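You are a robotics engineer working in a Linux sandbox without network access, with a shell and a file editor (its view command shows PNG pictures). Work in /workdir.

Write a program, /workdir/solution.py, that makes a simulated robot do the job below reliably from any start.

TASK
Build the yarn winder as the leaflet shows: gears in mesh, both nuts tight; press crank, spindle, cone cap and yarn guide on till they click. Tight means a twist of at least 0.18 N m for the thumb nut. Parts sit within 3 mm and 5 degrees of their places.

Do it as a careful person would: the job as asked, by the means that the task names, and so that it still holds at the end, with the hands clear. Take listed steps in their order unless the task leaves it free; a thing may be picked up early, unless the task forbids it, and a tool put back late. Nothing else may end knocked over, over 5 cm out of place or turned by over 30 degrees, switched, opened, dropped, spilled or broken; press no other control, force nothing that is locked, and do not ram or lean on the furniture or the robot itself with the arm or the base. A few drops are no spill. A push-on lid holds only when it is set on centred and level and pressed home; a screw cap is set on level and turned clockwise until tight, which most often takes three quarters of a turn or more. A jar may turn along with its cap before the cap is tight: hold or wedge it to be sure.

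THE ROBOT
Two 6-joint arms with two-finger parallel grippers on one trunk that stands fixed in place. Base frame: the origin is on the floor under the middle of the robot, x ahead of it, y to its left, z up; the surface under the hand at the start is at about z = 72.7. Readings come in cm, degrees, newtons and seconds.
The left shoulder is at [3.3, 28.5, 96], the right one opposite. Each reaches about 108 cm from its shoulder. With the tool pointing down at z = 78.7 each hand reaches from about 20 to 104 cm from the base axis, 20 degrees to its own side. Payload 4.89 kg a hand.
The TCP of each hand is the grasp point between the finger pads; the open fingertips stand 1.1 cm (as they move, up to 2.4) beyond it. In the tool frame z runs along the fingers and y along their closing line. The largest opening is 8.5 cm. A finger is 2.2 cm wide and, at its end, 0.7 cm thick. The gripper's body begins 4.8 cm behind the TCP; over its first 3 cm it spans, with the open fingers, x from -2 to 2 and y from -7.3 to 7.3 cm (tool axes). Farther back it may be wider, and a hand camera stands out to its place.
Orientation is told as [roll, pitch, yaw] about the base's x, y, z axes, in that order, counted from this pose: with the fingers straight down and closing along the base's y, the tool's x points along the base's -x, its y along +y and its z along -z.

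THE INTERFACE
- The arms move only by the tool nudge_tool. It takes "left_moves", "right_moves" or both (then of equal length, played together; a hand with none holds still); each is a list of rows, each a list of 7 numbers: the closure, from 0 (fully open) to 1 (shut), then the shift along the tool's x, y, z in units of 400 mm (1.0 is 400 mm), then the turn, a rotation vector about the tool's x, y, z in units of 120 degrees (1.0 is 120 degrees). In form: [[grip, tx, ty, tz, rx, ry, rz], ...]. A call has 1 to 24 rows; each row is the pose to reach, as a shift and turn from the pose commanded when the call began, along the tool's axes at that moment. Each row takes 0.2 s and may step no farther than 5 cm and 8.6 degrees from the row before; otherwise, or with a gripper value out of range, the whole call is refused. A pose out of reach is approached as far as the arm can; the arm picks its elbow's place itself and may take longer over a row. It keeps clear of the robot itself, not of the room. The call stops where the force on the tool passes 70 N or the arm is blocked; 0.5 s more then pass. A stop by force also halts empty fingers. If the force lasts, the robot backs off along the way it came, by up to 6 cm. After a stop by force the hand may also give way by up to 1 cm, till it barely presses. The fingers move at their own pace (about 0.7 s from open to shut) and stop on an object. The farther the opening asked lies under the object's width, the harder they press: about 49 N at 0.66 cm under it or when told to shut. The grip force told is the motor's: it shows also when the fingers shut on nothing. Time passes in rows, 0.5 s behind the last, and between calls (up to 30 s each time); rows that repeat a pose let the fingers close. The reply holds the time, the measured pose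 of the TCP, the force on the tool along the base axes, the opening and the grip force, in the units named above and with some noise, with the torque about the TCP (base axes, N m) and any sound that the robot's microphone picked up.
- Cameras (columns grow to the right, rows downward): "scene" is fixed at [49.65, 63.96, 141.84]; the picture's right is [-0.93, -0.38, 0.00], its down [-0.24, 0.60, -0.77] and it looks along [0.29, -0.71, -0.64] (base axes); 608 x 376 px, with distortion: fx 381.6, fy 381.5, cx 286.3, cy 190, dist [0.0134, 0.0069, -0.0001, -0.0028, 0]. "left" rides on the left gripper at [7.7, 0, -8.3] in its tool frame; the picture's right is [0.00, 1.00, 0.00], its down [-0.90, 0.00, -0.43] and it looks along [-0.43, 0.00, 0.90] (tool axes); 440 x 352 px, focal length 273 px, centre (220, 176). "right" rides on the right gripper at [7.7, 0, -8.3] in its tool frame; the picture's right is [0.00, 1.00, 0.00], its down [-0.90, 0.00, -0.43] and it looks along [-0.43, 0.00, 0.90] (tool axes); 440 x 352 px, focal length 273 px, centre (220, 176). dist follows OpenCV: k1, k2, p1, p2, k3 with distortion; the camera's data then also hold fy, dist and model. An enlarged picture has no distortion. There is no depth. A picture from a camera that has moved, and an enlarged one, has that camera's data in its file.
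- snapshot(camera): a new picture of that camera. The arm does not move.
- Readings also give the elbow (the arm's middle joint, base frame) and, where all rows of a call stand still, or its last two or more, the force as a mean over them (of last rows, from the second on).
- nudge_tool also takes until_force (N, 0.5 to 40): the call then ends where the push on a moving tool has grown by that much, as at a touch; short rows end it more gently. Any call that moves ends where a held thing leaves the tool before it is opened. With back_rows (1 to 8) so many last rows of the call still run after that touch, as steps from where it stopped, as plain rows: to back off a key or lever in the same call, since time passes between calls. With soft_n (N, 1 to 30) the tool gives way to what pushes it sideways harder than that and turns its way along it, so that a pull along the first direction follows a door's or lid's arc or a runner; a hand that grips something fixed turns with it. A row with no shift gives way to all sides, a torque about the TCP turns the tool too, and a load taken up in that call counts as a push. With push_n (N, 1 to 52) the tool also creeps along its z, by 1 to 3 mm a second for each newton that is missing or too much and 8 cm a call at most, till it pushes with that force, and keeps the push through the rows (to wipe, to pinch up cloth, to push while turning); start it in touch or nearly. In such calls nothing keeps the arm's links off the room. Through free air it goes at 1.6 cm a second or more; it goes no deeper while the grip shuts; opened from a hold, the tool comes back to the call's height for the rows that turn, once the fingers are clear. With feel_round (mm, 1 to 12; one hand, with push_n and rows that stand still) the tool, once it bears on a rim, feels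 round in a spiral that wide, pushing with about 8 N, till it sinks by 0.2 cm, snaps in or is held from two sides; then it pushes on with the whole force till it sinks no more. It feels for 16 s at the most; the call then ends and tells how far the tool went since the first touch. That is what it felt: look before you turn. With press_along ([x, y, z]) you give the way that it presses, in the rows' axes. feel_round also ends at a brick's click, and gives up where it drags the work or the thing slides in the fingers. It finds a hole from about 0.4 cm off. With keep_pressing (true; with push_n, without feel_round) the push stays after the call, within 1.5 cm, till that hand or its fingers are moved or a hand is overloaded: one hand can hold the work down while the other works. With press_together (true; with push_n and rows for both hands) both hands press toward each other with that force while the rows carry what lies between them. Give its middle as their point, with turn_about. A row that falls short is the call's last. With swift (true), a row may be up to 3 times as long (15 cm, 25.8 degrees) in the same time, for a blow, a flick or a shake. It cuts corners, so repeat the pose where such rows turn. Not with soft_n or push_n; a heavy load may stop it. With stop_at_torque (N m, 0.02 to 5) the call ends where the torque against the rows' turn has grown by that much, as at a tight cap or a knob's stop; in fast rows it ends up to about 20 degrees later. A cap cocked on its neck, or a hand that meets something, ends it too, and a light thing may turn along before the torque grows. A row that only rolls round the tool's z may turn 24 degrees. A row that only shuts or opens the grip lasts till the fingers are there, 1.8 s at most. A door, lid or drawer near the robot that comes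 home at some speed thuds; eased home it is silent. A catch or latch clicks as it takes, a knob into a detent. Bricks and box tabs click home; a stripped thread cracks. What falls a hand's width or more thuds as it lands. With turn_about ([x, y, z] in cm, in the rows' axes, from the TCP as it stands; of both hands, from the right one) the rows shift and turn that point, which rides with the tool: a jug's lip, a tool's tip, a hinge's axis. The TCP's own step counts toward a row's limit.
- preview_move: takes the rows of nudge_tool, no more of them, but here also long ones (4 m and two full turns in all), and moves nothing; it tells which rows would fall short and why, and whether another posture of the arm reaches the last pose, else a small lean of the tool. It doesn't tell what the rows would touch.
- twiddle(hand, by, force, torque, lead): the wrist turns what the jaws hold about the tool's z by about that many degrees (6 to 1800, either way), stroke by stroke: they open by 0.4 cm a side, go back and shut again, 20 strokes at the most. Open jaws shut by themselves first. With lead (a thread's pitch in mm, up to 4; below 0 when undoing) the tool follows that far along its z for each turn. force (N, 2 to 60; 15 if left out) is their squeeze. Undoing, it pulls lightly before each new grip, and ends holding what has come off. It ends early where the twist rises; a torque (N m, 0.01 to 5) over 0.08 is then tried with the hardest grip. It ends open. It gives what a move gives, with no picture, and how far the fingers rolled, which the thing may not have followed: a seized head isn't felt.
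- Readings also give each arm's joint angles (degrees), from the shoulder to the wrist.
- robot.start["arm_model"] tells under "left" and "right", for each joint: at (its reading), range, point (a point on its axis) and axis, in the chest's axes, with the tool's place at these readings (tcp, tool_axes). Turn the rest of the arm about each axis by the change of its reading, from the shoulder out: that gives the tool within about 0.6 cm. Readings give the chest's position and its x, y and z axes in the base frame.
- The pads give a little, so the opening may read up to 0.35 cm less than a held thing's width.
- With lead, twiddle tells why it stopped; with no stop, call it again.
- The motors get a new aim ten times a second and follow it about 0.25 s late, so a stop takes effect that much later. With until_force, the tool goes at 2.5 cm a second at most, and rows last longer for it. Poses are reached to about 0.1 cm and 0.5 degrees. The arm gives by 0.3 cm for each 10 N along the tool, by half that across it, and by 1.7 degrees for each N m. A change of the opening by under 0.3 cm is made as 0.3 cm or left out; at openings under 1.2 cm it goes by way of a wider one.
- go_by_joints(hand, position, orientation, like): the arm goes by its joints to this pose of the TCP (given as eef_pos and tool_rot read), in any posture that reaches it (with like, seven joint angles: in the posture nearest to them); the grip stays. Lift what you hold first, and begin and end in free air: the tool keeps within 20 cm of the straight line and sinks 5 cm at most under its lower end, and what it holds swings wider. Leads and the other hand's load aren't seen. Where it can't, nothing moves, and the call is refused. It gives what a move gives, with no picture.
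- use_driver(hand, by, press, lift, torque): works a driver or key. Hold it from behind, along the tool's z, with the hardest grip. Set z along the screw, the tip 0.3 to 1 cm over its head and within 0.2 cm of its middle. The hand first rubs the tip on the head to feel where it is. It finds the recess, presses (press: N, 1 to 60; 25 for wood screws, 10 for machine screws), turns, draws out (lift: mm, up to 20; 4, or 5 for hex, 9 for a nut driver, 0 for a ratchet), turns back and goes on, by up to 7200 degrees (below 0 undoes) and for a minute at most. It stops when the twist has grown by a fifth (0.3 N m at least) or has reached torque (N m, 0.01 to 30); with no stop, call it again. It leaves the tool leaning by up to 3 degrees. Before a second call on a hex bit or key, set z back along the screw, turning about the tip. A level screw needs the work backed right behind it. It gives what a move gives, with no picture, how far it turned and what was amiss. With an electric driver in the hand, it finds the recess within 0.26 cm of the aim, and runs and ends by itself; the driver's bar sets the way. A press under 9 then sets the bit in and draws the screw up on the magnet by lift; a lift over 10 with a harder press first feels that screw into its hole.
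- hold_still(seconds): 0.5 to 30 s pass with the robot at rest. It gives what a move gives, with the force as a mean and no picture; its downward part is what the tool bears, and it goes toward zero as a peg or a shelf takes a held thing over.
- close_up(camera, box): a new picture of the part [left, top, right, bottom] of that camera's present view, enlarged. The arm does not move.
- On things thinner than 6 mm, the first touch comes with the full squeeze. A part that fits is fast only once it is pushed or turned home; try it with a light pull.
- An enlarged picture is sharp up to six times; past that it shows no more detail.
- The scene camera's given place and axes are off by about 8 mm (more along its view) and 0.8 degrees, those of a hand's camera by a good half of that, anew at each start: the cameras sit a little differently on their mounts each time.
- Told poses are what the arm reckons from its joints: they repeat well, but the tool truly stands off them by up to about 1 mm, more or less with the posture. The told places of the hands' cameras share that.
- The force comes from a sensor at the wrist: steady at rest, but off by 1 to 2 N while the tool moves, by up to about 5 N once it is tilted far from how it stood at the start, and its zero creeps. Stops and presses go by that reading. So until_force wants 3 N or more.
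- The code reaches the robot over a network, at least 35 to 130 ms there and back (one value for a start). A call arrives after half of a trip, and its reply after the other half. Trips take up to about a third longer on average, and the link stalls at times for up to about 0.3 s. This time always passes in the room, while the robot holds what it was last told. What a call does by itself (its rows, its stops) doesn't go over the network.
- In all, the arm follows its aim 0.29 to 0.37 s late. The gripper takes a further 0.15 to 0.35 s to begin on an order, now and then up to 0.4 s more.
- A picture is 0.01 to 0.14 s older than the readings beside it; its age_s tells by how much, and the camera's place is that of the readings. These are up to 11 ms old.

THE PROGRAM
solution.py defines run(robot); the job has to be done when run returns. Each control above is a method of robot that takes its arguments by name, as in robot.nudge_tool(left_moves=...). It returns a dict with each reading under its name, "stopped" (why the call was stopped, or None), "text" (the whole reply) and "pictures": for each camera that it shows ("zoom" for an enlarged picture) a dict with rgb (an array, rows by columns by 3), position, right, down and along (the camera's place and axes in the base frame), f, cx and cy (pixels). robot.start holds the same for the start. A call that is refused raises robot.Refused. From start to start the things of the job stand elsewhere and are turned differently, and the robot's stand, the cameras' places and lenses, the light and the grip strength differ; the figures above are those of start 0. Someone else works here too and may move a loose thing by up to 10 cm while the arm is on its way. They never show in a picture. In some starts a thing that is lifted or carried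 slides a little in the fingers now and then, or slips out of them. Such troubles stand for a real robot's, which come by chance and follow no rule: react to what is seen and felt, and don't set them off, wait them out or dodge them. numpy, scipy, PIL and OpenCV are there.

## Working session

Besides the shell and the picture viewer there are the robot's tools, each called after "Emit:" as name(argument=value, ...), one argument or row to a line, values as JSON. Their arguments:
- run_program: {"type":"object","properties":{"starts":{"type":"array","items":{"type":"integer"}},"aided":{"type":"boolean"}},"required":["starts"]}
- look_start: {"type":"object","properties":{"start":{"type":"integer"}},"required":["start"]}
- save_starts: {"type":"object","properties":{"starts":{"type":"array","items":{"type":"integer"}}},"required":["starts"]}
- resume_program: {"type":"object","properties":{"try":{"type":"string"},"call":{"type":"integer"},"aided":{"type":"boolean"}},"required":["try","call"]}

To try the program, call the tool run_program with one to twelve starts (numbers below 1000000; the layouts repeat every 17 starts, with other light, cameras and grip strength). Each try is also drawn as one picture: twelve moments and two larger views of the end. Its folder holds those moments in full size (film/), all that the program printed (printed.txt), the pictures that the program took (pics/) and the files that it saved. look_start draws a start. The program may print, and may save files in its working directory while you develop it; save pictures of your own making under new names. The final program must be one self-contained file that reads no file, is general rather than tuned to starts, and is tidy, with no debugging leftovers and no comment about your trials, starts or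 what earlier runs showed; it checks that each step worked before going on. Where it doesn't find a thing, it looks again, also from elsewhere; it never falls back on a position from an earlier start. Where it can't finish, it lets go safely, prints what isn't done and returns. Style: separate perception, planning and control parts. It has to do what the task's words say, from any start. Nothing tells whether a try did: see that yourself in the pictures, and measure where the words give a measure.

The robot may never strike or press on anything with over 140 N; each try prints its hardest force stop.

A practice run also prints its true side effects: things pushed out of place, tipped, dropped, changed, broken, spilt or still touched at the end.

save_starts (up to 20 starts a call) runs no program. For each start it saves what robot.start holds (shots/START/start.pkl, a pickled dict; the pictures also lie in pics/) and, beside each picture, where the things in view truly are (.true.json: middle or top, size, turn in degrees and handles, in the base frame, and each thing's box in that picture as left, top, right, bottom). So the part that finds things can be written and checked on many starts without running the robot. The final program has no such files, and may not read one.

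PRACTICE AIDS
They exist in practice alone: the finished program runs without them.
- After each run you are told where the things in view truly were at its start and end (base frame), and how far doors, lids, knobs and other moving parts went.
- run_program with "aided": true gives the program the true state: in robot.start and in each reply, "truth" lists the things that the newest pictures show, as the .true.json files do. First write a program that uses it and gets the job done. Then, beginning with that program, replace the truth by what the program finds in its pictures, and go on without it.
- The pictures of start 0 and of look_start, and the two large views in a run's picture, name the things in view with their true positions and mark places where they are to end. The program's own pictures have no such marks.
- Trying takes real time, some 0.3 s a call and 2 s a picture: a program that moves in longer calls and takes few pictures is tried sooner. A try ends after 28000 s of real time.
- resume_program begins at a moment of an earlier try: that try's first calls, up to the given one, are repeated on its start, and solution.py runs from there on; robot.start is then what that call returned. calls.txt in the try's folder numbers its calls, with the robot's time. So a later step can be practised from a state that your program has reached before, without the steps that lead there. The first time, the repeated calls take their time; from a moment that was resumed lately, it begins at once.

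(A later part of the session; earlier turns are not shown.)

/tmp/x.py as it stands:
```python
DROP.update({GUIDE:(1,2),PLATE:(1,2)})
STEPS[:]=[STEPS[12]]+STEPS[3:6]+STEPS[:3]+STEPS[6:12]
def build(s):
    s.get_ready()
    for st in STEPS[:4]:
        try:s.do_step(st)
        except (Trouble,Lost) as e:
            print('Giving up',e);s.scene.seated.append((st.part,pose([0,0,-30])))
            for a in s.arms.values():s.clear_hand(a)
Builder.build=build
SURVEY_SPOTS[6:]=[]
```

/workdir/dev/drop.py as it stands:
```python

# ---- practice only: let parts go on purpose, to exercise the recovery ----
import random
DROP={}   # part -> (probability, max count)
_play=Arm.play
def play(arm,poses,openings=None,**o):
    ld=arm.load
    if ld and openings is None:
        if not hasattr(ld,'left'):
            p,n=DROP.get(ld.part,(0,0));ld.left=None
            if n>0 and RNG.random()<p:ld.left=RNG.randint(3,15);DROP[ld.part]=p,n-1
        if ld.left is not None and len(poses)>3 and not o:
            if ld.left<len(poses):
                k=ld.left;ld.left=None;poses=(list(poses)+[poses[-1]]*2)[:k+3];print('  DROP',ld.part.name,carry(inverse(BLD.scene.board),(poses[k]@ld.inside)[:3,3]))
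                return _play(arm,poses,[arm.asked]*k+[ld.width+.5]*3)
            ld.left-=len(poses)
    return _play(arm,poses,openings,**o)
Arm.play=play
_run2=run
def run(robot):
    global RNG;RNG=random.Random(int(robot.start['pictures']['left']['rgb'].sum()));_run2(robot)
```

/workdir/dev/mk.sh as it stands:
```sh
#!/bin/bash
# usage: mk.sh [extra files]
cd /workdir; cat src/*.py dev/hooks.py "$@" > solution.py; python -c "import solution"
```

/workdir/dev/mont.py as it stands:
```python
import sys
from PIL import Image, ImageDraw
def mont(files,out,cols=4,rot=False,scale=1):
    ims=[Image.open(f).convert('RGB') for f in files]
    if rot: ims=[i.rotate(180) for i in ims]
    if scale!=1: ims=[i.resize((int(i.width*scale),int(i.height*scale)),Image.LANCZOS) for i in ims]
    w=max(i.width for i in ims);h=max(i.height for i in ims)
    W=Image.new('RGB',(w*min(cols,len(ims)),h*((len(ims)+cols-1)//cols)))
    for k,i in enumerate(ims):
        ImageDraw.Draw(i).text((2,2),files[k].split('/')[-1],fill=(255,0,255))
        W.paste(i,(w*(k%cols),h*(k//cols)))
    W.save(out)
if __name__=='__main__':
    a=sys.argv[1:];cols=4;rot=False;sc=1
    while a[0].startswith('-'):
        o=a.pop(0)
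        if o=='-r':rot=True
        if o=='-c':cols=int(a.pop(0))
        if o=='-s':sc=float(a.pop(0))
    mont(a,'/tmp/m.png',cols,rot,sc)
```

```bash
cd /workdir && sed -i 's/def _(r,part,seat,view):print(.  spin/def _(r,part,seat,view,*a):print('"'"'  spin/' dev/hooks.py && grep -n "spin %" dev/hooks.py | cut -c1-80 && dev/mk.sh && time python dev/plantest.py 0 3 2>&1 | tail -40
```

```text
68:def _(r,part,seat,view,*a):print('  spin %.1f'%r,vs(part,spun(seat,r)));overl
0 [76.028 -6.798 73.6  ]
  crank         [-23.  -8.] 90 l 1>1 tip2.65 h5 | l 45>45 tip2.54 h7 | r 0>0 tip0.40 h13 24s
3 [78.775 23.303 74.8  ]
  crank         [-39.  -3.] 94 l 5>11 tip0.90 h10 | l 45>45 tip2.54 h7 | l 0>0 tip0.40 h13 14s
  cone cap      [44. -4.] 174 l 35>60 tip0.68 h6 | l 59>29 tip0.27 h22 8s
real	1m27.729s
user	1m25.860s
sys	0m2.055s
```

```bash
cd /workdir && dev/mk.sh dev/drop.py /tmp/x.py
```

```text
(no output)
```

Emit:
run_program(
  starts=[34,35,36,37,38,39,40,41],
  aided=true,
)

```text
start 34: the program ran to its end; ended at 474 s after 297 calls; force stops 0; side effects: none; picture: runs/019_start34/film.png
truly, at the start (base frame, cm): large gear middle [80.8, 21.3, 76.8], turned -136.0 degrees; idler gear middle [68.3, 32.0, 75.0], turned 164.0 degrees; small gear middle [60.8, 16.5, 76.8], turned 48.0 degrees; spacer sleeve middle [90.9, 25.4, 75.1], turned -48.0 degrees; spacer sleeve middle [91.1, 21.5, 75.1], turned 34.0 degrees; bridge plate middle [87.5, -7.6, 75.8], turned -94.0 degrees; yarn cone middle [86.1, -45.7, 77.6], turned -21.0 degrees; thumb nut middle [64.3, -13.8, 74.9], turned -32.0 degrees; thumb nut middle [61.4, -3.4, 74.9], turned 51.0 degrees; crank middle [69.4, 17.1, 75.5], turned -103.0 degrees; cone spindle middle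 [70.2, -29.8, 76.0], turned -137.0 degrees; cone cap middle [75.9, -42.0, 75.0], turned 144.0 degrees; yarn guide middle [84.6, -40.5, 81.3], turned -94.0 degrees; pate can middle [65.5, 40.6, 75.0], turned -94.0 degrees; winder base middle [76.0, -6.8, 77.5], turned -94.0 degrees; toy fish middle [75.7, 39.9, 74.6], turned -9.0 degrees
truly, at the end (base frame, cm): large gear middle [80.8, 21.3, 76.8], turned -136.0 degrees; idler gear middle [68.3, 31.9, 75.0], turned 164.0 degrees; small gear middle [60.8, 16.4, 76.8], turned 48.0 degrees; spacer sleeve middle [75.4, -14.6, 77.4], turned 31.0 degrees; spacer sleeve middle [76.8, 4.7, 77.4], turned 24.0 degrees; bridge plate middle [76.2, -4.9, 78.7], turned -94.0 degrees; yarn cone middle [86.1, -45.7, 77.6], turned -21.0 degrees; thumb nut middle [64.3, -13.8, 74.9], turned -32.0 degrees; thumb nut middle [61.4, -3.4, 74.9], turned 51.0 degrees; crank middle [69.4, 17.1, 75.5], turned -103.0 degrees; cone spindle middle [70.1, -29.7, 76.1], turned -161.0 degrees; cone cap middle [76.0, -42.0, 75.0], turned 144.0 degrees; yarn guide middle [75.2, -18.6, 82.0], turned -97.0 degrees; catnip tin middle [66.1, 49.6, 75.3], turned -94.0 degrees; pate can middle [65.5, 40.6, 75.0], turned -94.0 degrees; small brown carton right bottom flap middle [70.3, 64.8, 73.9], turned to -0.0 degrees (shut 90.0, open 0.0)
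truly, parts that move: small brown carton right bottom flap turns from 90 (shut) to 0 (open) degrees: -0 at the start, -0 to -0 on the way, -0 at the end
297 END real 594 pics 114

start 35: the program ran to its end; ended at 792 s after 524 calls; force stops 0; side effects: none; picture: runs/019_start35/film.png
truly, at the start (base frame, cm): large gear middle [68.3, 41.0, 77.4], turned 7.0 degrees; idler gear middle [62.0, 9.4, 75.6], turned 50.0 degrees; small gear middle [60.2, 22.0, 77.4], turned -134.0 degrees; spacer sleeve middle [92.5, 44.8, 74.7], turned 99.0 degrees; spacer sleeve middle [66.0, 51.9, 74.9], turned 167.0 degrees; bridge plate middle [89.0, 12.3, 76.3], turned -84.0 degrees; yarn cone middle [82.5, -24.6, 78.1], turned 105.0 degrees; thumb nut middle [69.2, -12.1, 75.4], turned -11.0 degrees; thumb nut middle [59.8, -1.8, 75.4], turned -89.0 degrees; crank middle [79.8, 42.8, 76.0], turned -102.0 degrees; cone spindle middle [77.0, -7.8, 77.5], turned 111.0 degrees; cone cap middle [66.4, -20.4, 75.5], turned 84.0 degrees; yarn guide middle [92.0, -20.5, 81.9], turned -84.0 degrees; pate can middle [59.0, 55.9, 75.5], turned -84.0 degrees; winder base middle [77.6, 11.1, 78.0], turned -84.0 degrees; toy fish middle [69.1, 57.0, 75.1], turned 1.0 degrees
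truly, at the end (base frame, cm): large gear middle [68.3, 41.0, 77.4], turned 7.0 degrees; idler gear middle [62.0, 9.4, 75.6], turned 50.0 degrees; small gear middle [60.2, 22.0, 77.4], turned -134.0 degrees; spacer sleeve middle [76.4, 22.6, 77.9], turned 30.0 degrees; spacer sleeve middle [78.4, 3.3, 77.9], turned 137.0 degrees; bridge plate middle [77.5, 13.1, 79.2], turned -84.0 degrees; yarn cone middle [82.5, -24.6, 78.1], turned 105.0 degrees; thumb nut middle [69.2, -12.1, 75.4], turned -11.0 degrees; thumb nut middle [59.8, -1.8, 75.4], turned -89.0 degrees; crank middle [79.8, 42.8, 76.0], turned -102.0 degrees; cone spindle middle [72.8, -8.5, 76.6], turned -171.0 degrees; cone cap middle [66.4, -20.4, 75.5], turned 84.0 degrees; yarn guide middle [74.6, -4.1, 75.6], turned 55.0 degrees; pate can middle [59.0, 55.9, 75.5], turned -84.0 degrees; catnip tin middle [58.0, 64.9, 75.8], turned -84.0 degrees; toy fish middle [69.1, 57.0, 75.1], turned 1.0 degrees
354 Giving up the yarn guide would not go on
524 END real 939 pics 209

start 36: the program ran to its end; ended at 770 s after 480 calls; force stops 0; side effects: none; picture: runs/019_start36/film.png
truly, at the start (base frame, cm): large gear middle [67.5, -26.8, 77.4], turned 85.0 degrees; idler gear middle [85.3, -1.5, 75.6], turned 79.0 degrees; small gear middle [92.8, -11.3, 77.4], turned -148.0 degrees; spacer sleeve middle [64.9, -15.7, 75.6], turned 31.0 degrees; spacer sleeve middle [70.5, -2.8, 75.6], turned 177.0 degrees; bridge plate middle [92.6, -32.8, 76.3], turned -104.0 degrees; yarn cone middle [91.5, -69.9, 77.2], turned -47.0 degrees; thumb nut middle [69.0, -38.0, 75.4], turned -124.0 degrees; thumb nut middle [81.7, -55.6, 75.4], turned 89.0 degrees; crank middle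 [95.2, -3.9, 76.0], turned -25.0 degrees; cone spindle middle [74.1, -53.1, 76.6], turned -91.0 degrees; cone cap middle [58.6, -60.9, 75.5], turned 57.0 degrees; yarn guide middle [84.1, -64.7, 81.9], turned -104.0 degrees
truly, at the end (base frame, cm): large gear middle [67.5, -26.8, 77.4], turned 85.0 degrees; idler gear middle [85.3, -1.5, 75.6], turned 79.0 degrees; small gear middle [92.8, -11.3, 77.4], turned -148.0 degrees; spacer sleeve middle [84.2, -18.8, 77.9], turned 37.0 degrees; spacer sleeve middle [79.5, -37.6, 77.9], turned -143.0 degrees; bridge plate middle [90.0, -31.1, 76.1], turned -105.0 degrees; yarn cone middle [91.5, -69.9, 77.2], turned -47.0 degrees; thumb nut middle [69.0, -38.0, 75.4], turned -124.0 degrees; thumb nut middle [81.7, -55.6, 75.4], turned 89.0 degrees; crank middle [95.2, -3.9, 76.0], turned -25.0 degrees; cone spindle middle [74.3, -53.1, 76.6], turned -68.0 degrees; cone cap middle [58.6, -60.9, 75.5], turned 57.0 degrees; yarn guide middle [78.6, -41.5, 82.6], turned -100.0 degrees
479 Giving up the bridge plate would not go on
480 END real 961 pics 199

start 37: the program ran to its end; ended at 1132 s after 744 calls; force stops 0; side effects: none; picture: runs/019_start37/film.png
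truly, at the start (base frame, cm): large gear middle [57.5, 42.5, 77.0], turned 179.0 degrees; idler gear middle [76.8, 63.1, 75.2], turned -163.0 degrees; small gear middle [88.9, 45.5, 77.0], turned -132.0 degrees; spacer sleeve middle [67.2, 52.8, 75.3], turned 47.0 degrees; spacer sleeve middle [78.0, 48.1, 75.3], turned -29.0 degrees; bridge plate middle [90.1, 25.3, 76.0], turned -80.0 degrees; yarn cone middle [70.3, -12.0, 77.8], turned 130.0 degrees; thumb nut middle [69.5, 14.3, 75.1], turned 31.0 degrees; thumb nut middle [61.1, 12.4, 75.1], turned -108.0 degrees; crank middle [69.1, 61.2, 75.3], turned -63.0 degrees; cone spindle middle [78.2, 0.8, 76.2], turned 118.0 degrees; yarn guide middle [95.7, -7.2, 81.5], turned -80.0 degrees; pate can middle [56.7, 66.4, 75.2], turned -80.0 degrees; toy fish middle [66.7, 68.3, 74.8], turned 5.0 degrees; catnip tin middle [55.1, 75.3, 75.5], turned -80.0 degrees; winder base middle [78.8, 23.2, 77.7], turned -80.0 degrees
truly, at the end (base frame, cm): large gear middle [57.5, 42.5, 77.0], turned 179.0 degrees; idler gear middle [76.8, 63.1, 75.2], turned -163.0 degrees; small gear middle [88.9, 45.5, 77.0], turned -132.0 degrees; spacer sleeve middle [80.2, 15.6, 77.6], turned 104.0 degrees; spacer sleeve middle [76.8, 34.5, 77.6], turned -62.0 degrees; bridge plate middle [85.6, 26.0, 75.9], turned -80.0 degrees; yarn cone middle [70.3, -12.0, 77.8], turned 130.0 degrees; thumb nut middle [69.5, 14.3, 75.1], turned 31.0 degrees; thumb nut middle [61.1, 12.4, 75.1], turned -108.0 degrees; crank middle [69.1, 61.2, 75.3], turned -63.0 degrees; cone spindle middle [78.0, 0.7, 76.3], turned 141.0 degrees; cone cap middle [82.6, -20.7, 74.3], turned 53.0 degrees; yarn guide middle [81.0, 11.6, 82.2], turned -80.0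 degrees; pate can middle [56.7, 66.4, 75.2], turned -80.0 degrees; toy fish middle [66.7, 68.3, 74.8], turned 5.0 degrees; treat box middle [65.2, 77.1, 75.3], turned -77.0 degrees
743 Giving up the bridge plate would not go on
744 END real 1357 pics 300

start 38: the program ran to its end; ended at 600 s after 394 calls; force stops 0; side effects: none; picture: runs/019_start38/film.png
truly, at the start (base frame, cm): large gear middle [76.2, 17.6, 76.6], turned 10.0 degrees; idler gear middle [97.2, 28.9, 74.8], turned -4.0 degrees; small gear middle [84.0, 36.2, 75.9], turned -14.0 degrees; spacer sleeve middle [94.8, 6.1, 74.9], turned -118.0 degrees; spacer sleeve middle [69.3, 8.7, 74.9], turned 121.0 degrees; bridge plate middle [92.6, -8.5, 75.6], turned -97.0 degrees; yarn cone middle [72.9, -48.3, 76.9], turned -26.0 degrees; thumb nut middle [70.1, -25.9, 74.7], turned -160.0 degrees; thumb nut middle [63.5, -2.5, 74.7], turned 129.0 degrees; crank middle [66.6, 23.6, 75.3], turned -128.0 degrees; cone spindle middle [77.6, -27.8, 79.1], turned -97.0 degrees; cone cap middle [59.1, -44.2, 74.8], turned -63.0 degrees; yarn guide middle [88.1, -41.2, 81.1], turned -97.0 degrees; pate can middle [73.1, 40.8, 74.8], turned -97.0 degrees; winder base middle [81.2, -7.1, 77.3], turned -97.0 degrees; green project board middle [79.7, -6.9, 74.3], turned -97.0 degrees
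truly, at the end (base frame, cm): large gear middle [76.2, 17.6, 76.6], turned 10.0 degrees; idler gear middle [97.2, 28.9, 74.8], turned -4.0 degrees; small gear middle [84.0, 36.2, 75.9], turned -14.0 degrees; spacer sleeve middle [82.6, 4.3, 77.2], turned -138.0 degrees; bridge plate middle [81.4, -5.3, 78.5], turned -97.0 degrees; yarn cone middle [72.9, -48.3, 76.9], turned -26.0 degrees; thumb nut middle [70.1, -25.9, 74.7], turned -160.0 degrees; thumb nut middle [63.5, -2.5, 74.7], turned 129.0 degrees; crank middle [66.6, 23.6, 75.3], turned -128.0 degrees; cone spindle middle [77.6, -27.8, 79.1], turned -97.0 degrees; cone cap middle [59.1, -44.2, 74.8], turned -63.0 degrees; yarn guide middle [79.8, -18.8, 81.8], turned -97.0 degrees; pate can middle [73.1, 40.8, 74.8], turned -97.0 degrees
394 END real 679 pics 139

start 39: the program ran to its end; ended at 598 s after 375 calls; force stops 0; side effects: none; picture: runs/019_start39/film.png
truly, at the start (base frame, cm): large gear middle [66.5, -1.1, 75.9], turned -118.0 degrees; idler gear middle [67.4, 15.9, 74.1], turned -34.0 degrees; small gear middle [81.2, 16.0, 75.9], turned 179.0 degrees; spacer sleeve middle [69.7, 8.0, 74.1], turned -94.0 degrees; spacer sleeve middle [96.2, 13.0, 74.1], turned 136.0 degrees; bridge plate middle [92.3, -1.5, 74.8], turned -92.0 degrees; yarn cone middle [81.5, -35.8, 76.6], turned 19.0 degrees; thumb nut middle [67.7, -14.6, 73.9], turned -107.0 degrees; thumb nut middle [92.6, -18.6, 73.9], turned 71.0 degrees; crank middle [91.5, 37.0, 74.4], turned -82.0 degrees; cone spindle middle [74.4, -23.6, 75.1], turned -113.0 degrees; cone cap middle [66.8, -38.2, 74.0], turned -124.0 degrees; yarn guide middle [90.8, -34.5, 80.4], turned -92.0 degrees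; pate can middle [68.4, 45.8, 74.0], turned -92.0 degrees; toy fish middle [78.6, 45.4, 73.6], turned -7.0 degrees; catnip tin middle [68.7, 54.8, 74.3], turned -92.0 degrees
truly, at the end (base frame, cm): large gear middle [66.5, -1.1, 75.9], turned -118.0 degrees; idler gear middle [67.4, 15.9, 74.1], turned -34.0 degrees; small gear middle [81.3, 16.0, 75.9], turned 179.0 degrees; spacer sleeve middle [81.1, 10.3, 76.4], turned -124.0 degrees; spacer sleeve middle [80.6, -8.9, 76.4], turned 57.0 degrees; bridge plate middle [80.9, 0.7, 77.7], turned -92.0 degrees; yarn cone middle [81.5, -35.8, 76.6], turned 19.0 degrees; thumb nut middle [67.7, -14.6, 73.9], turned -107.0 degrees; thumb nut middle [92.6, -18.6, 73.9], turned 71.0 degrees; crank middle [91.5, 37.0, 74.4], turned -82.0 degrees; cone spindle middle [74.6, -23.7, 75.1], turned -90.0 degrees; cone cap middle [66.8, -38.2, 74.0], turned -124.0 degrees; yarn guide middle [80.5, -12.9, 81.1], turned -91.0 degrees; catnip tin middle [68.7, 54.8, 74.3], turned -92.0 degrees; pate can middle [68.4, 45.8, 74.0], turned -92.0 degrees
375 END real 715 pics 128

start 40: the program ran to its end; ended at 859 s after 519 calls; force stops 0; side effects: none; picture: runs/019_start40/film.png
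truly, at the start (base frame, cm): large gear middle [76.0, 14.6, 77.2], turned 155.0 degrees; idler gear middle [90.9, 19.8, 75.4], turned -176.0 degrees; small gear middle [92.5, 9.8, 77.2], turned -166.0 degrees; spacer sleeve middle [73.0, 34.7, 74.7], turned 170.0 degrees; spacer sleeve middle [67.3, 4.9, 75.4], turned 134.0 degrees; bridge plate middle [90.0, -10.1, 76.1], turned -100.0 degrees; yarn cone middle [66.5, -48.8, 77.5], turned -8.0 degrees; thumb nut middle [64.9, -19.4, 75.2], turned -80.0 degrees; thumb nut middle [85.0, -33.3, 75.2], turned 169.0 degrees; crank middle [102.8, 19.9, 75.5], turned 145.0 degrees; cone spindle middle [63.8, -12.6, 76.4], turned -156.0 degrees; cone cap middle [66.8, -39.4, 75.3], turned 87.0 degrees; yarn guide middle [83.7, -42.5, 81.7], turned -100.0 degrees; pate can middle [73.2, 40.1, 75.3], turned -100.0 degrees; toy fish middle [83.3, 38.3, 74.9], turned -15.0 degrees; winder base middle [78.7, -8.1, 77.8], turned -100.0 degrees
truly, at the end (base frame, cm): large gear middle [76.0, 14.6, 77.2], turned 155.0 degrees; idler gear middle [90.9, 19.8, 75.4], turned -176.0 degrees; small gear middle [92.5, 9.8, 77.2], turned -166.0 degrees; spacer sleeve middle [77.2, -15.8, 77.7], turned 92.0 degrees; spacer sleeve middle [80.6, 3.3, 77.7], turned 105.0 degrees; bridge plate middle [79.1, -6.3, 79.0], turned -100.0 degrees; yarn cone middle [66.5, -48.8, 77.5], turned -8.0 degrees; thumb nut middle [64.9, -19.4, 75.2], turned -80.0 degrees; thumb nut middle [85.0, -33.3, 75.2], turned 169.0 degrees; crank middle [102.8, 19.9, 75.5], turned 145.0 degrees; cone spindle middle [63.8, -12.6, 76.4], turned -156.0 degrees; cone cap middle [66.8, -39.4, 75.3], turned 87.0 degrees; yarn guide middle [76.6, -19.7, 82.5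], turned -97.0 degrees; catnip tin middle [74.8, 49.0, 75.6], turned -100.0 degrees; pate can middle [73.2, 40.1, 75.3], turned -100.0 degrees
376 Giving up the yarn guide would not go on
519 END real 1031 pics 203

start 41: the program ran to its end; ended at 668 s after 403 calls; force stops 0; side effects: none; picture: runs/019_start41/film.png
truly, at the start (base frame, cm): large gear middle [86.5, 29.5, 75.7], turned -156.0 degrees; idler gear middle [72.3, 22.4, 73.9], turned -180.0 degrees; small gear middle [87.4, 12.2, 75.7], turned -42.0 degrees; spacer sleeve middle [63.3, -7.4, 73.9], turned -105.0 degrees; spacer sleeve middle [70.1, 14.8, 73.9], turned 156.0 degrees; bridge plate middle [83.2, -3.8, 74.6], turned -93.0 degrees; yarn cone middle [59.6, -40.5, 76.4], turned 151.0 degrees; thumb nut middle [59.6, -23.4, 73.7], turned 25.0 degrees; thumb nut middle [52.5, -4.6, 73.7], turned 122.0 degrees; crank middle [58.2, 12.0, 74.4], turned 48.0 degrees; cone spindle middle [69.5, -24.1, 78.1], turned -93.0 degrees; cone cap middle [74.2, -42.4, 73.8], turned 146.0 degrees; yarn guide middle [80.9, -36.8, 80.2], turned -93.0 degrees; winder base middle [71.7, -3.2, 76.3], turned -93.0 degrees; green project board middle [70.2, -3.1, 73.4], turned -93.0 degrees; pate can middle [60.3, 44.0, 73.8], turned -93.0 degrees
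truly, at the end (base frame, cm): large gear middle [86.5, 29.5, 75.7], turned -156.0 degrees; idler gear middle [72.3, 22.4, 73.9], turned -180.0 degrees; small gear middle [87.4, 12.2, 75.7], turned -42.0 degrees; spacer sleeve middle [72.3, 8.2, 76.2], turned 145.0 degrees; bridge plate middle [71.8, -1.3, 77.5], turned -93.0 degrees; yarn cone middle [59.6, -40.5, 76.4], turned 151.0 degrees; thumb nut middle [59.6, -23.4, 73.7], turned 25.0 degrees; cone spindle middle [69.5, -24.1, 78.1], turned -93.0 degrees; cone cap middle [74.2, -42.4, 73.8], turned 146.0 degrees; yarn guide middle [75.5, -23.9, 73.9], turned 45.0 degrees; treat box middle [71.1, 52.4, 73.9], turned -90.0 degrees; toy fish middle [70.5, 43.4, 73.4], turned -8.0 degrees
truly, parts that move: small brown carton right bottom flap turns from 90 (shut) to 0 (open) degrees: -0 at the start, -0 to -0 on the way, -0 at the end
330 Giving up the yarn guide would not go on
403 END real 806 pics 165
```

```bash
cd /workdir && for s in 34 35; do echo == $s; sed -n '/STEP yarn guide/,/STEP spacer/p' runs/019_start$s/dbg.txt | grep -v "surveyed\|  base" | cut -c1-170 | head -70; done
```

```text
== 34
 107  104 STEP yarn guide
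 107  104   plan yarn guide right lean 15 w 1.8+1.2 seat
 125  112   examine yarn guide 0.73 at [32.98 11.08  0.46] tilt 0.0 | err [ 0.05  0.03 -0.02] truetilt 0 dyaw -0.9
 134  114   grip 1.79 23.9 [ 0.04 -0.01 -0.02]
 136  115   DROP yarn guide [32.97 11.13  6.4 ]
 138  116 Trying again, as the yarn guide has left the fingers.
 153  128   seat yarn guide 0.20 at [11.79 -0.01  1.06] tilt 0.1 | err [-9.4  21.99  0.58] truetilt 0 dyaw -5.3
 159  131   holder yarn guide 0.70 at [32.98 11.17  0.24] tilt 0.0 | err [ 0.15  0.02 -0.24] truetilt 0 dyaw -5.1
 159  131   note yarn guide 0.70 at [32.98 11.17  0.24] tilt 0.0 | err [ 0.15  0.02 -0.24] truetilt 0 dyaw -5.1 
 159  131   plan yarn guide right lean 14 w 1.8+1.2 seat
 170  138   examine yarn guide 0.75 at [32.97 11.04  0.45] tilt 0.0 | err [ 0.03  0.04 -0.03] truetilt 0 dyaw -0.9
 183  141   grip 1.79 24.0 [ 0.01 -0.03  0.01]
 185  142   DROP yarn guide [32.93 11.07  4.69]
 186  143 Trying again, as the yarn guide has left the fingers.
 201  155   seat yarn guide 0.20 at [11.78 -0.01  1.06] tilt 0.3 | err [-7.41 23.74  0.67] truetilt 25 dyaw -46.3
 206  158   holder yarn guide 0.60 at [32.78 11.25  0.97] tilt 24.8 | err [ 0.15  0.08 -0.04] truetilt 25 dyaw -4.0
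 206  158   note yarn guide 0.66 at [32.78 11.25  0.97] tilt 24.8 | err [ 0.15  0.08 -0.04] truetilt 25 dyaw -4.0 
 206  158   plan yarn guide right lean 28 w 1.8+1.2 seat
 221  165   examine yarn guide 0.73 at [32.77 11.24  1.02] tilt 25.2 | err [ 0.12  0.05 -0.01] truetilt 25 dyaw 0.2
 229  167   grip 1.79 24.5 [0.06 0.03 0.01]
 236  171   held yarn guide  0.82 [0.01 0.   0.08] [ 0.27 -0.68 -2.82]  err [-0.02  0.02 -0.12] truetilt 1 dyaw 2.6
 236  172   aim [ 0.02 -0.01 -0.  ] 0.78 265
 240  174   threaded True [ 0.03 -0.05 -0.41] [-0.4 -0.7 -0.1]
 245  178   seat yarn guide 0.77 at [11.81  0.01  1.3 ] tilt 0.2 | err [ 0.05  0.09 -0.1 ] truetilt 0 dyaw 2.7
 253  182   aim [ 0.01  0.03 -0.01] 0.82 297
 253  183   spin -0.5 at [11.8  0.   1.2] tilt 0.0 | err [ 0.05  0.1  -0.2 ] truetilt 0 dyaw 2.3
 258  187   aim [0.04 0.03 0.01] 0.84 516
 271  194       ~ nudge_tool None snap []
 274  197   press True -0.05/6 -0.07/10 -0.08/14 -0.11/17 -0.19/22 -0.17/11 -0.15/5 -0.14/3
 278  199 STEP spacer sleeve
== 35
 128  131 STEP yarn guide
 128  131   plan yarn guide right lean 14 w 1.8+1.2 seat
 144  139   examine yarn guide 0.68 at [32.99 11.01  0.45] tilt 0.0 | err [-0.07 -0.13 -0.11] truetilt 0 dyaw 0.7
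 154  141   grip 1.8 25.5 [-0.01  0.06  0.01]
 155  142   DROP yarn guide [15.77  2.06  6.4 ]
 158  143 Trying again, as the yarn guide has left the fingers.
 177  156   seat yarn guide 0.11 at [11.79 -0.01  1.14] tilt 0.3 | err [4.18 3.51 6.93] truetilt 90 dyaw -139.2
 190  161   holder yarn guide 0.23 at [32.99 11.09  0.35] tilt 0.0 | err [ 17.38 -16.49   6.15] truetilt 90 dyaw -138.9
 197  165   note yarn guide 0.80 at [19.22  0.6   0.76] tilt 85.2 | err [ 0.05 -0.12  0.46] truetilt 90 dyaw -3.5 
 209  171   examine yarn guide 0.68 at [19.27  0.59  0.93] tilt 88.7 | err [ 0.03 -0.16  0.21] truetilt 90 dyaw 179.5
 209  171   note yarn guide 0.68 at [19.27  0.59  0.93] tilt 88.7 | err [ 0.03 -0.16  0.21] truetilt 90 dyaw 179.5 
 209  171 Trying again, as no grasp brings the yarn guide to its place.
 234  185   examine yarn guide 0.71 at [19.28  0.62  0.82] tilt 88.6 | err [ 0.04 -0.13  0.11] truetilt 90 dyaw 179.3
 234  185   note yarn guide 0.71 at [19.28  0.62  0.82] tilt 88.6 | err [ 0.04 -0.13  0.11] truetilt 90 dyaw 179.3 
 234  185 Trying again, as no grasp brings the yarn guide to its place.
 254  198   examine yarn guide 0.70 at [19.3   0.67  0.79] tilt 89.1 | err [ 0.11 -0.17 -0.01] truetilt 90 dyaw -0.3
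 254  198   note yarn guide 0.70 at [19.3   0.67  0.79] tilt 89.1 | err [ 0.11 -0.17 -0.01] truetilt 90 dyaw -0.3 
 254  198 Trying again, as no grasp brings the yarn guide to its place.
 274  211   examine yarn guide 0.73 at [19.26  0.64  0.92] tilt 88.2 | err [ 0.03 -0.14  0.24] truetilt 90 dyaw -1.0
 274  211   note yarn guide 0.73 at [19.26  0.64  0.92] tilt 88.2 | err [ 0.03 -0.14  0.24] truetilt 90 dyaw -1.0 
 274  211 Trying again, as no grasp brings the yarn guide to its place.
 293  224   examine yarn guide 0.71 at [19.26  0.64  0.89] tilt 88.3 | err [ 0.02 -0.13  0.2 ] truetilt 90 dyaw -1.0
 293  224   note yarn guide 0.71 at [19.26  0.64  0.89] tilt 88.3 | err [ 0.02 -0.13  0.2 ] truetilt 90 dyaw -1.0 
 293  224 Trying again, as no grasp brings the yarn guide to its place.
 312  237   examine yarn guide 0.71 at [19.26  0.6   0.91] tilt 88.6 | err [ 0.02 -0.13  0.19] truetilt 90 dyaw 179.4
 312  237   note yarn guide 0.71 at [19.26  0.6   0.91] tilt 88.6 | err [ 0.02 -0.13  0.19] truetilt 90 dyaw 179.4 
 312  237 Trying again, as no grasp brings the yarn guide to its place.
 332  250   examine yarn guide 0.72 at [19.25  0.56  0.92] tilt 88.4 | err [ 0.01 -0.12  0.21] truetilt 90 dyaw -0.9
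 332  250   note yarn guide 0.72 at [19.25  0.56  0.92] tilt 88.4 | err [ 0.01 -0.12  0.21] truetilt 90 dyaw -0.9 
 332  250 Trying again, as no grasp brings the yarn guide to its place.
 351  263   examine yarn guide 0.71 at [19.26  0.58  0.9 ] tilt 88.8 | err [ 0.01 -0.11  0.17] truetilt 90 dyaw 179.5
 351  263   note yarn guide 0.71 at [19.26  0.58  0.9 ] tilt 88.8 | err [ 0.01 -0.11  0.17] truetilt 90 dyaw 179.5 
 351  263 Trying again, as no grasp brings the yarn guide to its place.
 370  276   examine yarn guide 0.70 at [19.31  0.6   0.81] tilt 88.5 | err [ 0.07 -0.15  0.11] truetilt 90 dyaw -0.8
 370  276   note yarn guide 0.70 at [19.31  0.6   0.81] tilt 88.5 | err [ 0.07 -0.15  0.11] truetilt 90 dyaw -0.8 
 370  276 Trying again, as no grasp brings the yarn guide to its place.
 389  289   examine yarn guide 0.71 at [19.3   0.62  0.88] tilt 88.5 | err [ 0.06 -0.14  0.16] truetilt 90 dyaw -0.9
 389  289   note yarn guide 0.71 at [19.3   0.62  0.88] tilt 88.5 | err [ 0.06 -0.14  0.16] truetilt 90 dyaw -0.9 
 389  289 Trying again, as no grasp brings the yarn guide to its place.
 408  302   examine yarn guide 0.72 at [19.22  0.59  0.94] tilt 88.1 | err [-0.01 -0.11  0.29] truetilt 90 dyaw -1.1
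 408  302   note yarn guide 0.72 at [19.22  0.59  0.94] tilt 88.1 | err [-0.01 -0.11  0.29] truetilt 90 dyaw -1.1 
 408  302 Trying again, as no grasp brings the yarn guide to its place.
 427  315   examine yarn guide 0.71 at [19.22  0.57  0.9 ] tilt 88.4 | err [-0.   -0.11  0.24] truetilt 90 dyaw 179.2
 427  315   note yarn guide 0.71 at [19.22  0.57  0.9 ] tilt 88.4 | err [-0.   -0.11  0.24] truetilt 90 dyaw 179.2 
 427  315 Trying again, as no grasp brings the yarn guide to its place.
 446  328   examine yarn guide 0.73 at [19.27  0.62  0.85] tilt 88.1 | err [ 0.03 -0.13  0.23] truetilt 90 dyaw -1.1
 446  328   note yarn guide 0.73 at [19.27  0.62  0.85] tilt 88.1 | err [ 0.03 -0.13  0.23] truetilt 90 dyaw -1.1 
 446  328 Trying again, as no grasp brings the yarn guide to its place.
 465  341   examine yarn guide 0.72 at [19.25  0.59  0.9 ] tilt 88.2 | err [ 0.   -0.13  0.25] truetilt 90 dyaw -1.1
 465  341   note yarn guide 0.72 at [19.25  0.59  0.9 ] tilt 88.2 | err [ 0.   -0.13  0.25] truetilt 90 dyaw -1.1 
 465  341 Trying again, as no grasp brings the yarn guide to its place.
 484  354   examine yarn guide 0.72 at [19.24  0.6   0.91] tilt 88.8 | err [ 0.01 -0.1   0.18] truetilt 90 dyaw 179.5
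 484  354   note yarn guide 0.72 at [19.24  0.6   0.91] tilt 88.8 | err [ 0.01 -0.1   0.18] truetilt 90 dyaw 179.5 
 484  354 Trying again, as no grasp brings the yarn guide to its place.
 484  354 Giving up the yarn guide would not go on
 484  354 STEP spacer sleeve
```

```bash
cd /workdir && for s in 40 41; do echo == $s; sed -n '/STEP yarn guide/,/STEP spacer/p' runs/019_start$s/dbg.txt | grep -v "surveyed\|  base\|  aim\|  note" | cut -c1-150 | head -48; done
```

```text
== 40
 165  147 STEP yarn guide
 165  147   plan yarn guide right lean 15 w 1.8+1.2 seat
 182  155   examine yarn guide 0.63 at [33.09 10.93  0.42] tilt 0.0 | err [-0.   -0.06 -0.11] truetilt 0 dyaw 0.8
 190  157   grip 1.8 36.7 [-0.06 -0.01  0.02]
 191  158   DROP yarn guide [23.78  6.12  6.4 ]
 194  159 Trying again, as the yarn guide has left the fingers.
 208  171   seat yarn guide 0.20 at [11.83  0.02  1.17] tilt 0.7 | err [-2.81  4.98  5.75] truetilt 79 dyaw 39.9
 214  174   holder yarn guide 0.24 at [33.05 10.98  0.45] tilt 0.0 | err [  4.34 -17.85   5.03] truetilt 79 dyaw 39.9
 221  178   plan yarn guide right lean 10 w 1.8+1.2 stage [ 24. -19.   1.] tilt 89
 236  185   examine yarn guide 0.69 at [22.6   5.64  0.8 ] tilt 78.9 | err [ 0.06 -0.13 -0.01] truetilt 79 dyaw 5.4
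 236  185   plan yarn guide right lean 35 w 1.8+1.2 seat
 247  192   examine yarn guide 0.77 at [22.54  5.64  0.64] tilt 77.6 | err [ 0.02 -0.12 -0.02] truetilt 79 dyaw 12.0
 256  195   grip 1.8 31.4 [-0.06  0.01 -0.  ]
 258  196   DROP yarn guide [17.88  3.39  7.23]
 261  197 Trying again, as the yarn guide has left the fingers.
 276  209   seat yarn guide 0.22 at [11.81  0.01  1.24] tilt 1.1 | err [-1.52 -1.24  4.61] truetilt 90 dyaw 91.9
 282  212   holder yarn guide 0.26 at [33.03 10.92  0.49] tilt 0.0 | err [  5.59 -24.13   3.86] truetilt 90 dyaw 91.9
 289  216   plan yarn guide right lean 18 w 1.8+1.2 stage [ 24. -19.   1.] tilt 89
 304  223   examine yarn guide 0.70 at [17.07  1.07  3.39] tilt 90.9 | err [ 0.01 -0.15 -0.01] truetilt 90 dyaw 0.3
 304  223   plan yarn guide right lean 48 w 1.8+0.5 stage [ 24. -19.   1.] tilt 89
 304  223   plan yarn guide right lean 48 w 1.8+0.5 stage [ 24. -19.   1.] tilt 89
 335  230   examine yarn guide 0.71 at [16.99  0.9   3.25] tilt 90.1 | err [-0.03 -0.06 -0.05] truetilt 90 dyaw -0.4
 335  230   plan yarn guide left lean 51 w 1.8+1.2 stage [ 21. -18.   1.] tilt 89
 366  239   examine yarn guide 0.73 at [17.06  0.88  3.36] tilt 90.2 | err [-0.04 -0.13  0.05] truetilt 90 dyaw -0.7
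 366  239   plan yarn guide right lean 45 w 1.8+1.2 seat
 391  248   examine yarn guide 0.67 at [16.98  1.    3.12] tilt 88.3 | err [ 0.01 -0.07  0.03] truetilt 90 dyaw 1.1
 400  250   grip 1.8 30.3 [0.   0.03 0.04]
 409  255   held yarn guide  0.74 [-0.07  0.02  0.1 ] [ 0.01  0.06 -0.59]  err [ 0.09  0.07 -0.11] truetilt 2 dyaw 0.5
 413  258   threaded True [-0.04  0.07 -0.33] [ 0.3 -0.1  0.5]
 418  262   seat yarn guide 0.74 at [11.77  0.03  1.3 ] tilt 0.4 | err [ 0.13  0.11 -0.02] truetilt 0 dyaw 3.9
 425  267   spin -102.9 at [11.8  0.   1.2] tilt 0.0 | err [ 0.17  0.08 -0.13] truetilt 0 dyaw 1.1
 425  267   plan yarn guide right lean 15 w 1.8+1.2 seat
 435  274   examine yarn guide 0.65 at [11.76 -0.11  1.34] tilt 0.2 | err [0.08 0.12 0.01] truetilt 0 dyaw 1.5
 446  277   grip 1.8 31.8 [-0.05  0.01 -0.01]
 454  282   held yarn guide  0.80 [0.01 0.   0.08] [ 0.05 -0.72 -0.04]  err [-0.02 -0.08 -0.05] truetilt 0 dyaw 1.3
 460  287   threaded True [ 0.03 -0.   -0.38] [-0.4 -0.2 -0.4]
 465  291   seat yarn guide 0.82 at [11.79  0.02  1.25] tilt 0.1 | err [ 0.06  0.01 -0.12] truetilt 0 dyaw 1.8
 473  296   spin -3.6 at [11.8  0.   1.2] tilt 0.0 | err [ 0.07 -0.01 -0.17] truetilt 0 dyaw -1.7
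 473  296   plan yarn guide right lean 15 w 1.8+1.2 seat
 484  303   examine yarn guide 0.77 at [11.81 -0.    1.31] tilt 0.2 | err [ 0.05 -0.03 -0.06] truetilt 0 dyaw 0.5
 494  305   grip 1.8 32.0 [-0.02 -0.02  0.  ]
 500  310   held yarn guide  0.85 [-0.01  0.01  0.04] [-0.01 -0.51 -0.23]  err [-0.02  0.04 -0.16] truetilt 1 dyaw -1.6
 504  313   threaded True [-0.02 -0.04 -0.31] [-0.9 -0.5 -0.4]
 509  317   seat yarn guide 0.82 at [11.8   0.04  1.25] tilt 0.1 | err [ 0.08  0.01 -0.14] truetilt 0 dyaw -2.2
 516  322   spin 4.4 at [11.8  0.   1.2] tilt 0.0 | err [ 0.08  0.03 -0.19] truetilt 0 dyaw 2.4
 516  322   plan yarn guide right lean 15 w 1.8+1.2 seat
 528  329   examine yarn guide 0.76 at [11.91 -0.02  1.39] tilt 0.2 | err [ 0.02 -0.1   0.  ] truetilt 0 dyaw 1.3
 537  332   grip 1.8 31.3 [ 0.01  0.03 -0.04]
== 41
 104   97 STEP yarn guide
 104   97   plan yarn guide right lean 15 w 1.8+1.2 seat
 117  104   examine yarn guide 0.64 at [33.08 11.1   0.45] tilt 0.0 | err [-0.03 -0.02 -0.14] truetilt 0 dyaw 1.8
 126  106   grip 1.8 43.2 [-0.01 -0.02 -0.03]
 128  107   DROP yarn guide [26.42  7.61  6.4 ]
 130  108 Trying again, as the yarn guide has left the fingers.
 146  120   seat yarn guide 0.17 at [11.79  0.    1.22] tilt 0.3 | err [-6.45  7.55  6.82] truetilt 90 dyaw 48.8
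 151  123   holder yarn guide 0.24 at [32.96 11.1   0.46] tilt 0.0 | err [  3.47 -14.23   6.06] truetilt 90 dyaw 48.8
 170  133   examine yarn guide 0.71 at [24.08 11.29  0.92] tilt 88.8 | err [ 0.06 -0.11 -0.  ] truetilt 90 dyaw -0.8
 170  133 Trying again, as no grasp brings the yarn guide to its place.
 180  140   plan yarn guide right lean 43 w 1.8+1.2 seat
 196  148   examine yarn guide 0.73 at [24.1  11.25  0.9 ] tilt 88.7 | err [ 0.06 -0.08 -0.01] truetilt 90 dyaw -1.2
 206  151   grip 1.8 42.6 [-0.01 -0.01  0.  ]
 206  151   DROP yarn guide [24.12 11.24  3.39]
 209  152 Trying again, as the yarn guide has left the fingers.
 226  165   seat yarn guide 0.18 at [11.79  0.01  1.16] tilt 1.0 | err [-4.58  9.02  6.85] truetilt 90 dyaw -138.2
 232  168   holder yarn guide 0.24 at [32.97 11.05  0.52] tilt 0.0 | err [  5.34 -12.84   6.22] truetilt 90 dyaw -138.2
 253  179   examine yarn guide 0.72 at [24.93 10.08  0.91] tilt 88.5 | err [ 0.11 -0.04  0.11] truetilt 90 dyaw 1.4
 253  179 Trying again, as no grasp brings the yarn guide to its place.
 275  192   examine yarn guide 0.72 at [24.9  10.09  0.86] tilt 88.5 | err [ 0.12 -0.03  0.08] truetilt 90 dyaw 1.4
 275  192 Trying again, as no grasp brings the yarn guide to its place.
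 298  205   examine yarn guide 0.73 at [24.94 10.13  0.87] tilt 88.4 | err [ 0.13 -0.04  0.09] truetilt 90 dyaw 1.5
 298  205 Trying again, as no grasp brings the yarn guide to its place.
 321  218   examine yarn guide 0.72 at [24.96 10.13  0.89] tilt 88.1 | err [ 0.12 -0.06  0.16] truetilt 90 dyaw 1.8
 321  218 Trying again, as no grasp brings the yarn guide to its place.
 343  231   examine yarn guide 0.72 at [24.96 10.12  0.84] tilt 88.4 | err [ 0.11 -0.04  0.08] truetilt 90 dyaw 1.4
 343  231 Trying again, as no grasp brings the yarn guide to its place.
 365  244   examine yarn guide 0.71 at [24.94 10.09  0.84] tilt 88.4 | err [ 0.11 -0.04  0.08] truetilt 90 dyaw 1.5
 365  244 Trying again, as no grasp brings the yarn guide to its place.
 386  257   examine yarn guide 0.73 at [24.92 10.12  0.86] tilt 88.4 | err [ 0.11 -0.03  0.11] truetilt 90 dyaw 1.5
 386  257 Trying again, as no grasp brings the yarn guide to its place.
 409  270   examine yarn guide 0.71 at [24.91 10.1   0.86] tilt 88.1 | err [ 0.1  -0.03  0.13] truetilt 90 dyaw 1.8
 409  270 Trying again, as no grasp brings the yarn guide to its place.
 431  283   examine yarn guide 0.72 at [24.9  10.11  0.93] tilt 88.1 | err [ 0.08 -0.04  0.21] truetilt 90 dyaw 1.8
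 431  283 Trying again, as no grasp brings the yarn guide to its place.
 440  290   plan yarn guide right lean 29 w 1.8+1.2 seat
 455  297   examine yarn guide 0.73 at [25.01 10.03  0.73] tilt 88.4 | err [ 0.11 -0.03 -0.02] truetilt 90 dyaw 0.5
 474  304   examine yarn guide 0.72 at [24.93 10.09  0.87] tilt 88.3 | err [ 0.1  -0.03  0.13] truetilt 90 dyaw 1.6
 474  304 Trying again, as no grasp brings the yarn guide to its place.
 496  317   examine yarn guide 0.73 at [24.94 10.07  0.84] tilt 88.5 | err [ 0.13 -0.04  0.07] truetilt 90 dyaw 1.4
 496  317 Trying again, as no grasp brings the yarn guide to its place.
 518  330   examine yarn guide 0.73 at [24.92 10.09  0.85] tilt 88.5 | err [ 0.11 -0.05  0.05] truetilt 90 dyaw 1.4
 518  330 Trying again, as no grasp brings the yarn guide to its place.
 518  330 Giving up the yarn guide would not go on
 518  330 STEP spacer sleeve
```

```bash
cd /workdir && grep -h "  spin" runs/019_start*/dbg.txt | awk '{print $4,$NF}' | tr '\n' ';'; ls runs/019_start40/o_*spin* | head -3; python dev/mont.py -c 3 runs/019_start40/o_0296_spin.jpg runs/019_start40/o_0322_spin.jpg runs/019_start34/o_0183_spin.jpg; cat dev/cases.py | head -30
```

```text
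-0.5 2.3;2.1 -1.9;-6.7 -0.3;-6.7 -5.3;5.2 0.7;-2.9 -2.5;3.1 2.2;-6.3 -2.2;4.2 0.2;3.0 3.0;-0.6 -1.4;-102.9 1.1;-3.6 -1.7;4.4 2.4;-5.0 -1.0;4.9 1.8;runs/019_start40/o_0267_spin.jpg
runs/019_start40/o_0296_spin.jpg
runs/019_start40/o_0322_spin.jpg
exec(open('/workdir/dev/util.py').read());load('0','1','2','3','4')
PARTS={s.part.name:s.part for s in STEPS}
class Run:
    def __init__(s,d):
        s.d=d;s.start,s.log=pickle.load(open(d+'/log.pkl','rb'));s.tags,s.cases=pickle.load(open(d+'/cases.pkl','rb'))
    def view(s,n):
        t=s.tags[n];p=list(s.log[n-1][2]['pictures'].values())[0]
        built=[(BASE.shape,np.eye(4))]+[(PARTS[a].shape,f) for a,f in t['seated']]
        scr=[(hand_shape(t['opening']),t['tool'])]+list(zip([RAILS,BLOCK],t['fixtures']))+[(Group(built),t['winder'])]
        v=View(dict(p,rgb=cv2.imdecode(p['rgb'],1)),t['camera'],scr,t['balance']);v.truth=s.log[n-1][2].get('truth',[]);v.tag=t;v.built=built
        return v
def runs(pat):
    for d in sorted(glob.glob('/workdir/runs/'+pat)):yield Run(d)
def truth_of(v,part,F):
    m=carry(F,part.middle);ts=[t for t in v.truth if t['name']=={'spindle':'cone spindle'}.get(part.name,part.name) and 'centre' in t]
    return min(ts,key=lambda t:length(m-t['centre'])) if ts else None
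```

View /tmp/m.png

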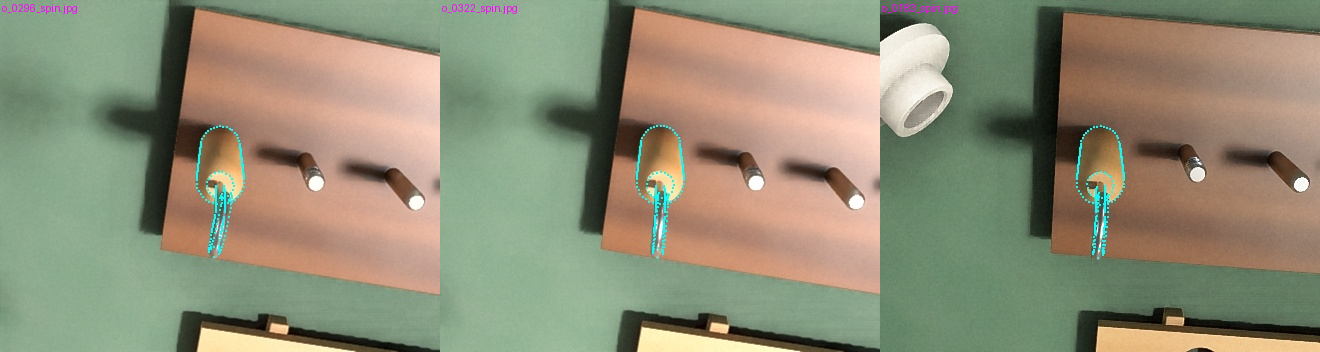

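```bash
cd /workdir && for s in 36 37; do echo == $s; sed -n '/STEP bridge/,$p' runs/019_start$s/dbg.txt | grep -v "surveyed\|  base\|  aim\|  note" | cut -c1-150 | head -26; done
```

```text
== 36
 375  259 STEP bridge plate
 375  259   plan bridge plate right lean 0 w 4.0+1.2 seat
 389  266   examine bridge plate 0.68 at [-0.05 11.47  1.32] tilt 0.0 | err [ 0.   -0.01  0.11] truetilt 0 dyaw -0.0
 397  270   grip 4.0 25.2 [ 0.07 -0.   -0.02]
 399  271   DROP bridge plate [-0.7   7.21 15.73]
 402  272       ~ nudge_tool None thud []
 402  272 Trying again, as the bridge plate has left the fingers.
 415  284   seat bridge plate 0.28 at [-1.84 -0.03  7.32] tilt 0.3 | err [-8.12  2.86  6.33] truetilt 150 dyaw 0.5
 419  287   holder bridge plate 0.09 at [-0.28 12.45  1.45] tilt 0.0 | err [ 3.6  -1.71  0.46] truetilt 150 dyaw -0.3
 439  297   examine bridge plate 0.77 at [-1.03  8.72  1.27] tilt 29.7 | err [-0.03 -0.02  0.24] truetilt 150 dyaw 0.3
 439  297 Trying again, as no grasp brings the bridge plate to its place.
 462  310   examine bridge plate 0.77 at [-1.01  8.72  1.25] tilt 29.5 | err [-0.04 -0.04  0.22] truetilt 150 dyaw 0.3
 462  310 Trying again, as no grasp brings the bridge plate to its place.
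 485  323   examine bridge plate 0.77 at [-1.04  8.71  1.27] tilt 29.6 | err [-0.04 -0.01  0.23] truetilt 150 dyaw 0.3
 485  323 Trying again, as no grasp brings the bridge plate to its place.
 508  336   examine bridge plate 0.77 at [-1.03  8.72  1.27] tilt 29.7 | err [-0.04 -0.02  0.24] truetilt 150 dyaw 0.2
 508  336 Trying again, as no grasp brings the bridge plate to its place.
 531  349   examine bridge plate 0.75 at [-1.06  8.68  1.33] tilt 30.0 | err [-0.06  0.01  0.3 ] truetilt 150 dyaw 0.3
 531  349 Trying again, as no grasp brings the bridge plate to its place.
 555  362   examine bridge plate 0.77 at [-1.03  8.75  1.21] tilt 29.4 | err [-0.01 -0.02  0.19] truetilt 150 dyaw 0.3
 555  362 Trying again, as no grasp brings the bridge plate to its place.
 578  375   examine bridge plate 0.77 at [-1.04  8.74  1.23] tilt 29.4 | err [-0.01 -0.    0.21] truetilt 150 dyaw 0.3
 578  375 Trying again, as no grasp brings the bridge plate to its place.
 602  388   examine bridge plate 0.78 at [-1.05  8.74  1.21] tilt 29.4 | err [-0.02 -0.01  0.2 ] truetilt 150 dyaw 0.3
 602  388 Trying again, as no grasp brings the bridge plate to its place.
 625  401   examine bridge plate 0.79 at [-1.02  8.76  1.25] tilt 29.5 | err [-0.01 -0.01  0.22] truetilt 150 dyaw 0.3
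== 37
 753  498 STEP bridge plate
 753  498   plan bridge plate left lean 0 w 4.0+1.2 seat
 771  506   examine bridge plate 0.76 at [-0.06 11.48  1.41] tilt 0.0 | err [0.   0.02 0.11] truetilt 0 dyaw 0.5
 780  510   grip 4.0 39.7 [-0.05  0.03  0.09]
 781  511   DROP bridge plate [-1.61  1.47 15.6 ]
 784  512       ~ nudge_tool None thud []
 784  512 Trying again, as the bridge plate has left the fingers.
 798  524   seat bridge plate 0.31 at [-1.84  0.02  6.85] tilt 0.5 | err [-7.1  -0.97  5.62] truetilt 143 dyaw 0.1
 801  527   holder bridge plate 0.11 at [-1.15 10.95  0.62] tilt 0.0 | err [ 3.78  0.29 -0.6 ] truetilt 143 dyaw 0.4
 810  537   examine bridge plate 0.54 at [ 2.65 -3.65  0.42] tilt 4.2 | err [-9.94 -6.07 -0.8 ] truetilt 143 dyaw 0.7
 830  548   examine bridge plate 0.84 at [-1.55  6.9   1.43] tilt 37.0 | err [-0.04  0.01  0.13] truetilt 143 dyaw 0.5
 830  548 Trying again, as no grasp brings the bridge plate to its place.
 849  561   examine bridge plate 0.80 at [-1.56  6.89  1.38] tilt 36.8 | err [-0.02  0.03  0.07] truetilt 143 dyaw 0.5
 849  561 Trying again, as no grasp brings the bridge plate to its place.
 868  574   examine bridge plate 0.85 at [-1.54  6.92  1.46] tilt 37.1 | err [-0.04  0.03  0.14] truetilt 143 dyaw 0.5
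 868  574 Trying again, as no grasp brings the bridge plate to its place.
 887  587   examine bridge plate 0.84 at [-1.54  6.92  1.43] tilt 37.1 | err [-0.05  0.01  0.12] truetilt 143 dyaw 0.5
 887  587 Trying again, as no grasp brings the bridge plate to its place.
 907  600   examine bridge plate 0.84 at [-1.55  6.87  1.46] tilt 37.0 | err [-0.05  0.02  0.13] truetilt 143 dyaw 0.5
 907  600 Trying again, as no grasp brings the bridge plate to its place.
 926  613   examine bridge plate 0.81 at [-1.55  6.93  1.42] tilt 36.9 | err [-0.03  0.03  0.11] truetilt 143 dyaw 0.4
 926  613 Trying again, as no grasp brings the bridge plate to its place.
 945  626   examine bridge plate 0.86 at [-1.54  6.91  1.42] tilt 37.1 | err [-0.04  0.04  0.13] truetilt 143 dyaw 0.5
 945  626 Trying again, as no grasp brings the bridge plate to its place.
 965  639   examine bridge plate 0.83 at [-1.57  6.92  1.39] tilt 36.9 | err [-0.04  0.04  0.07] truetilt 143 dyaw 0.5
 965  639 Trying again, as no grasp brings the bridge plate to its place.
```

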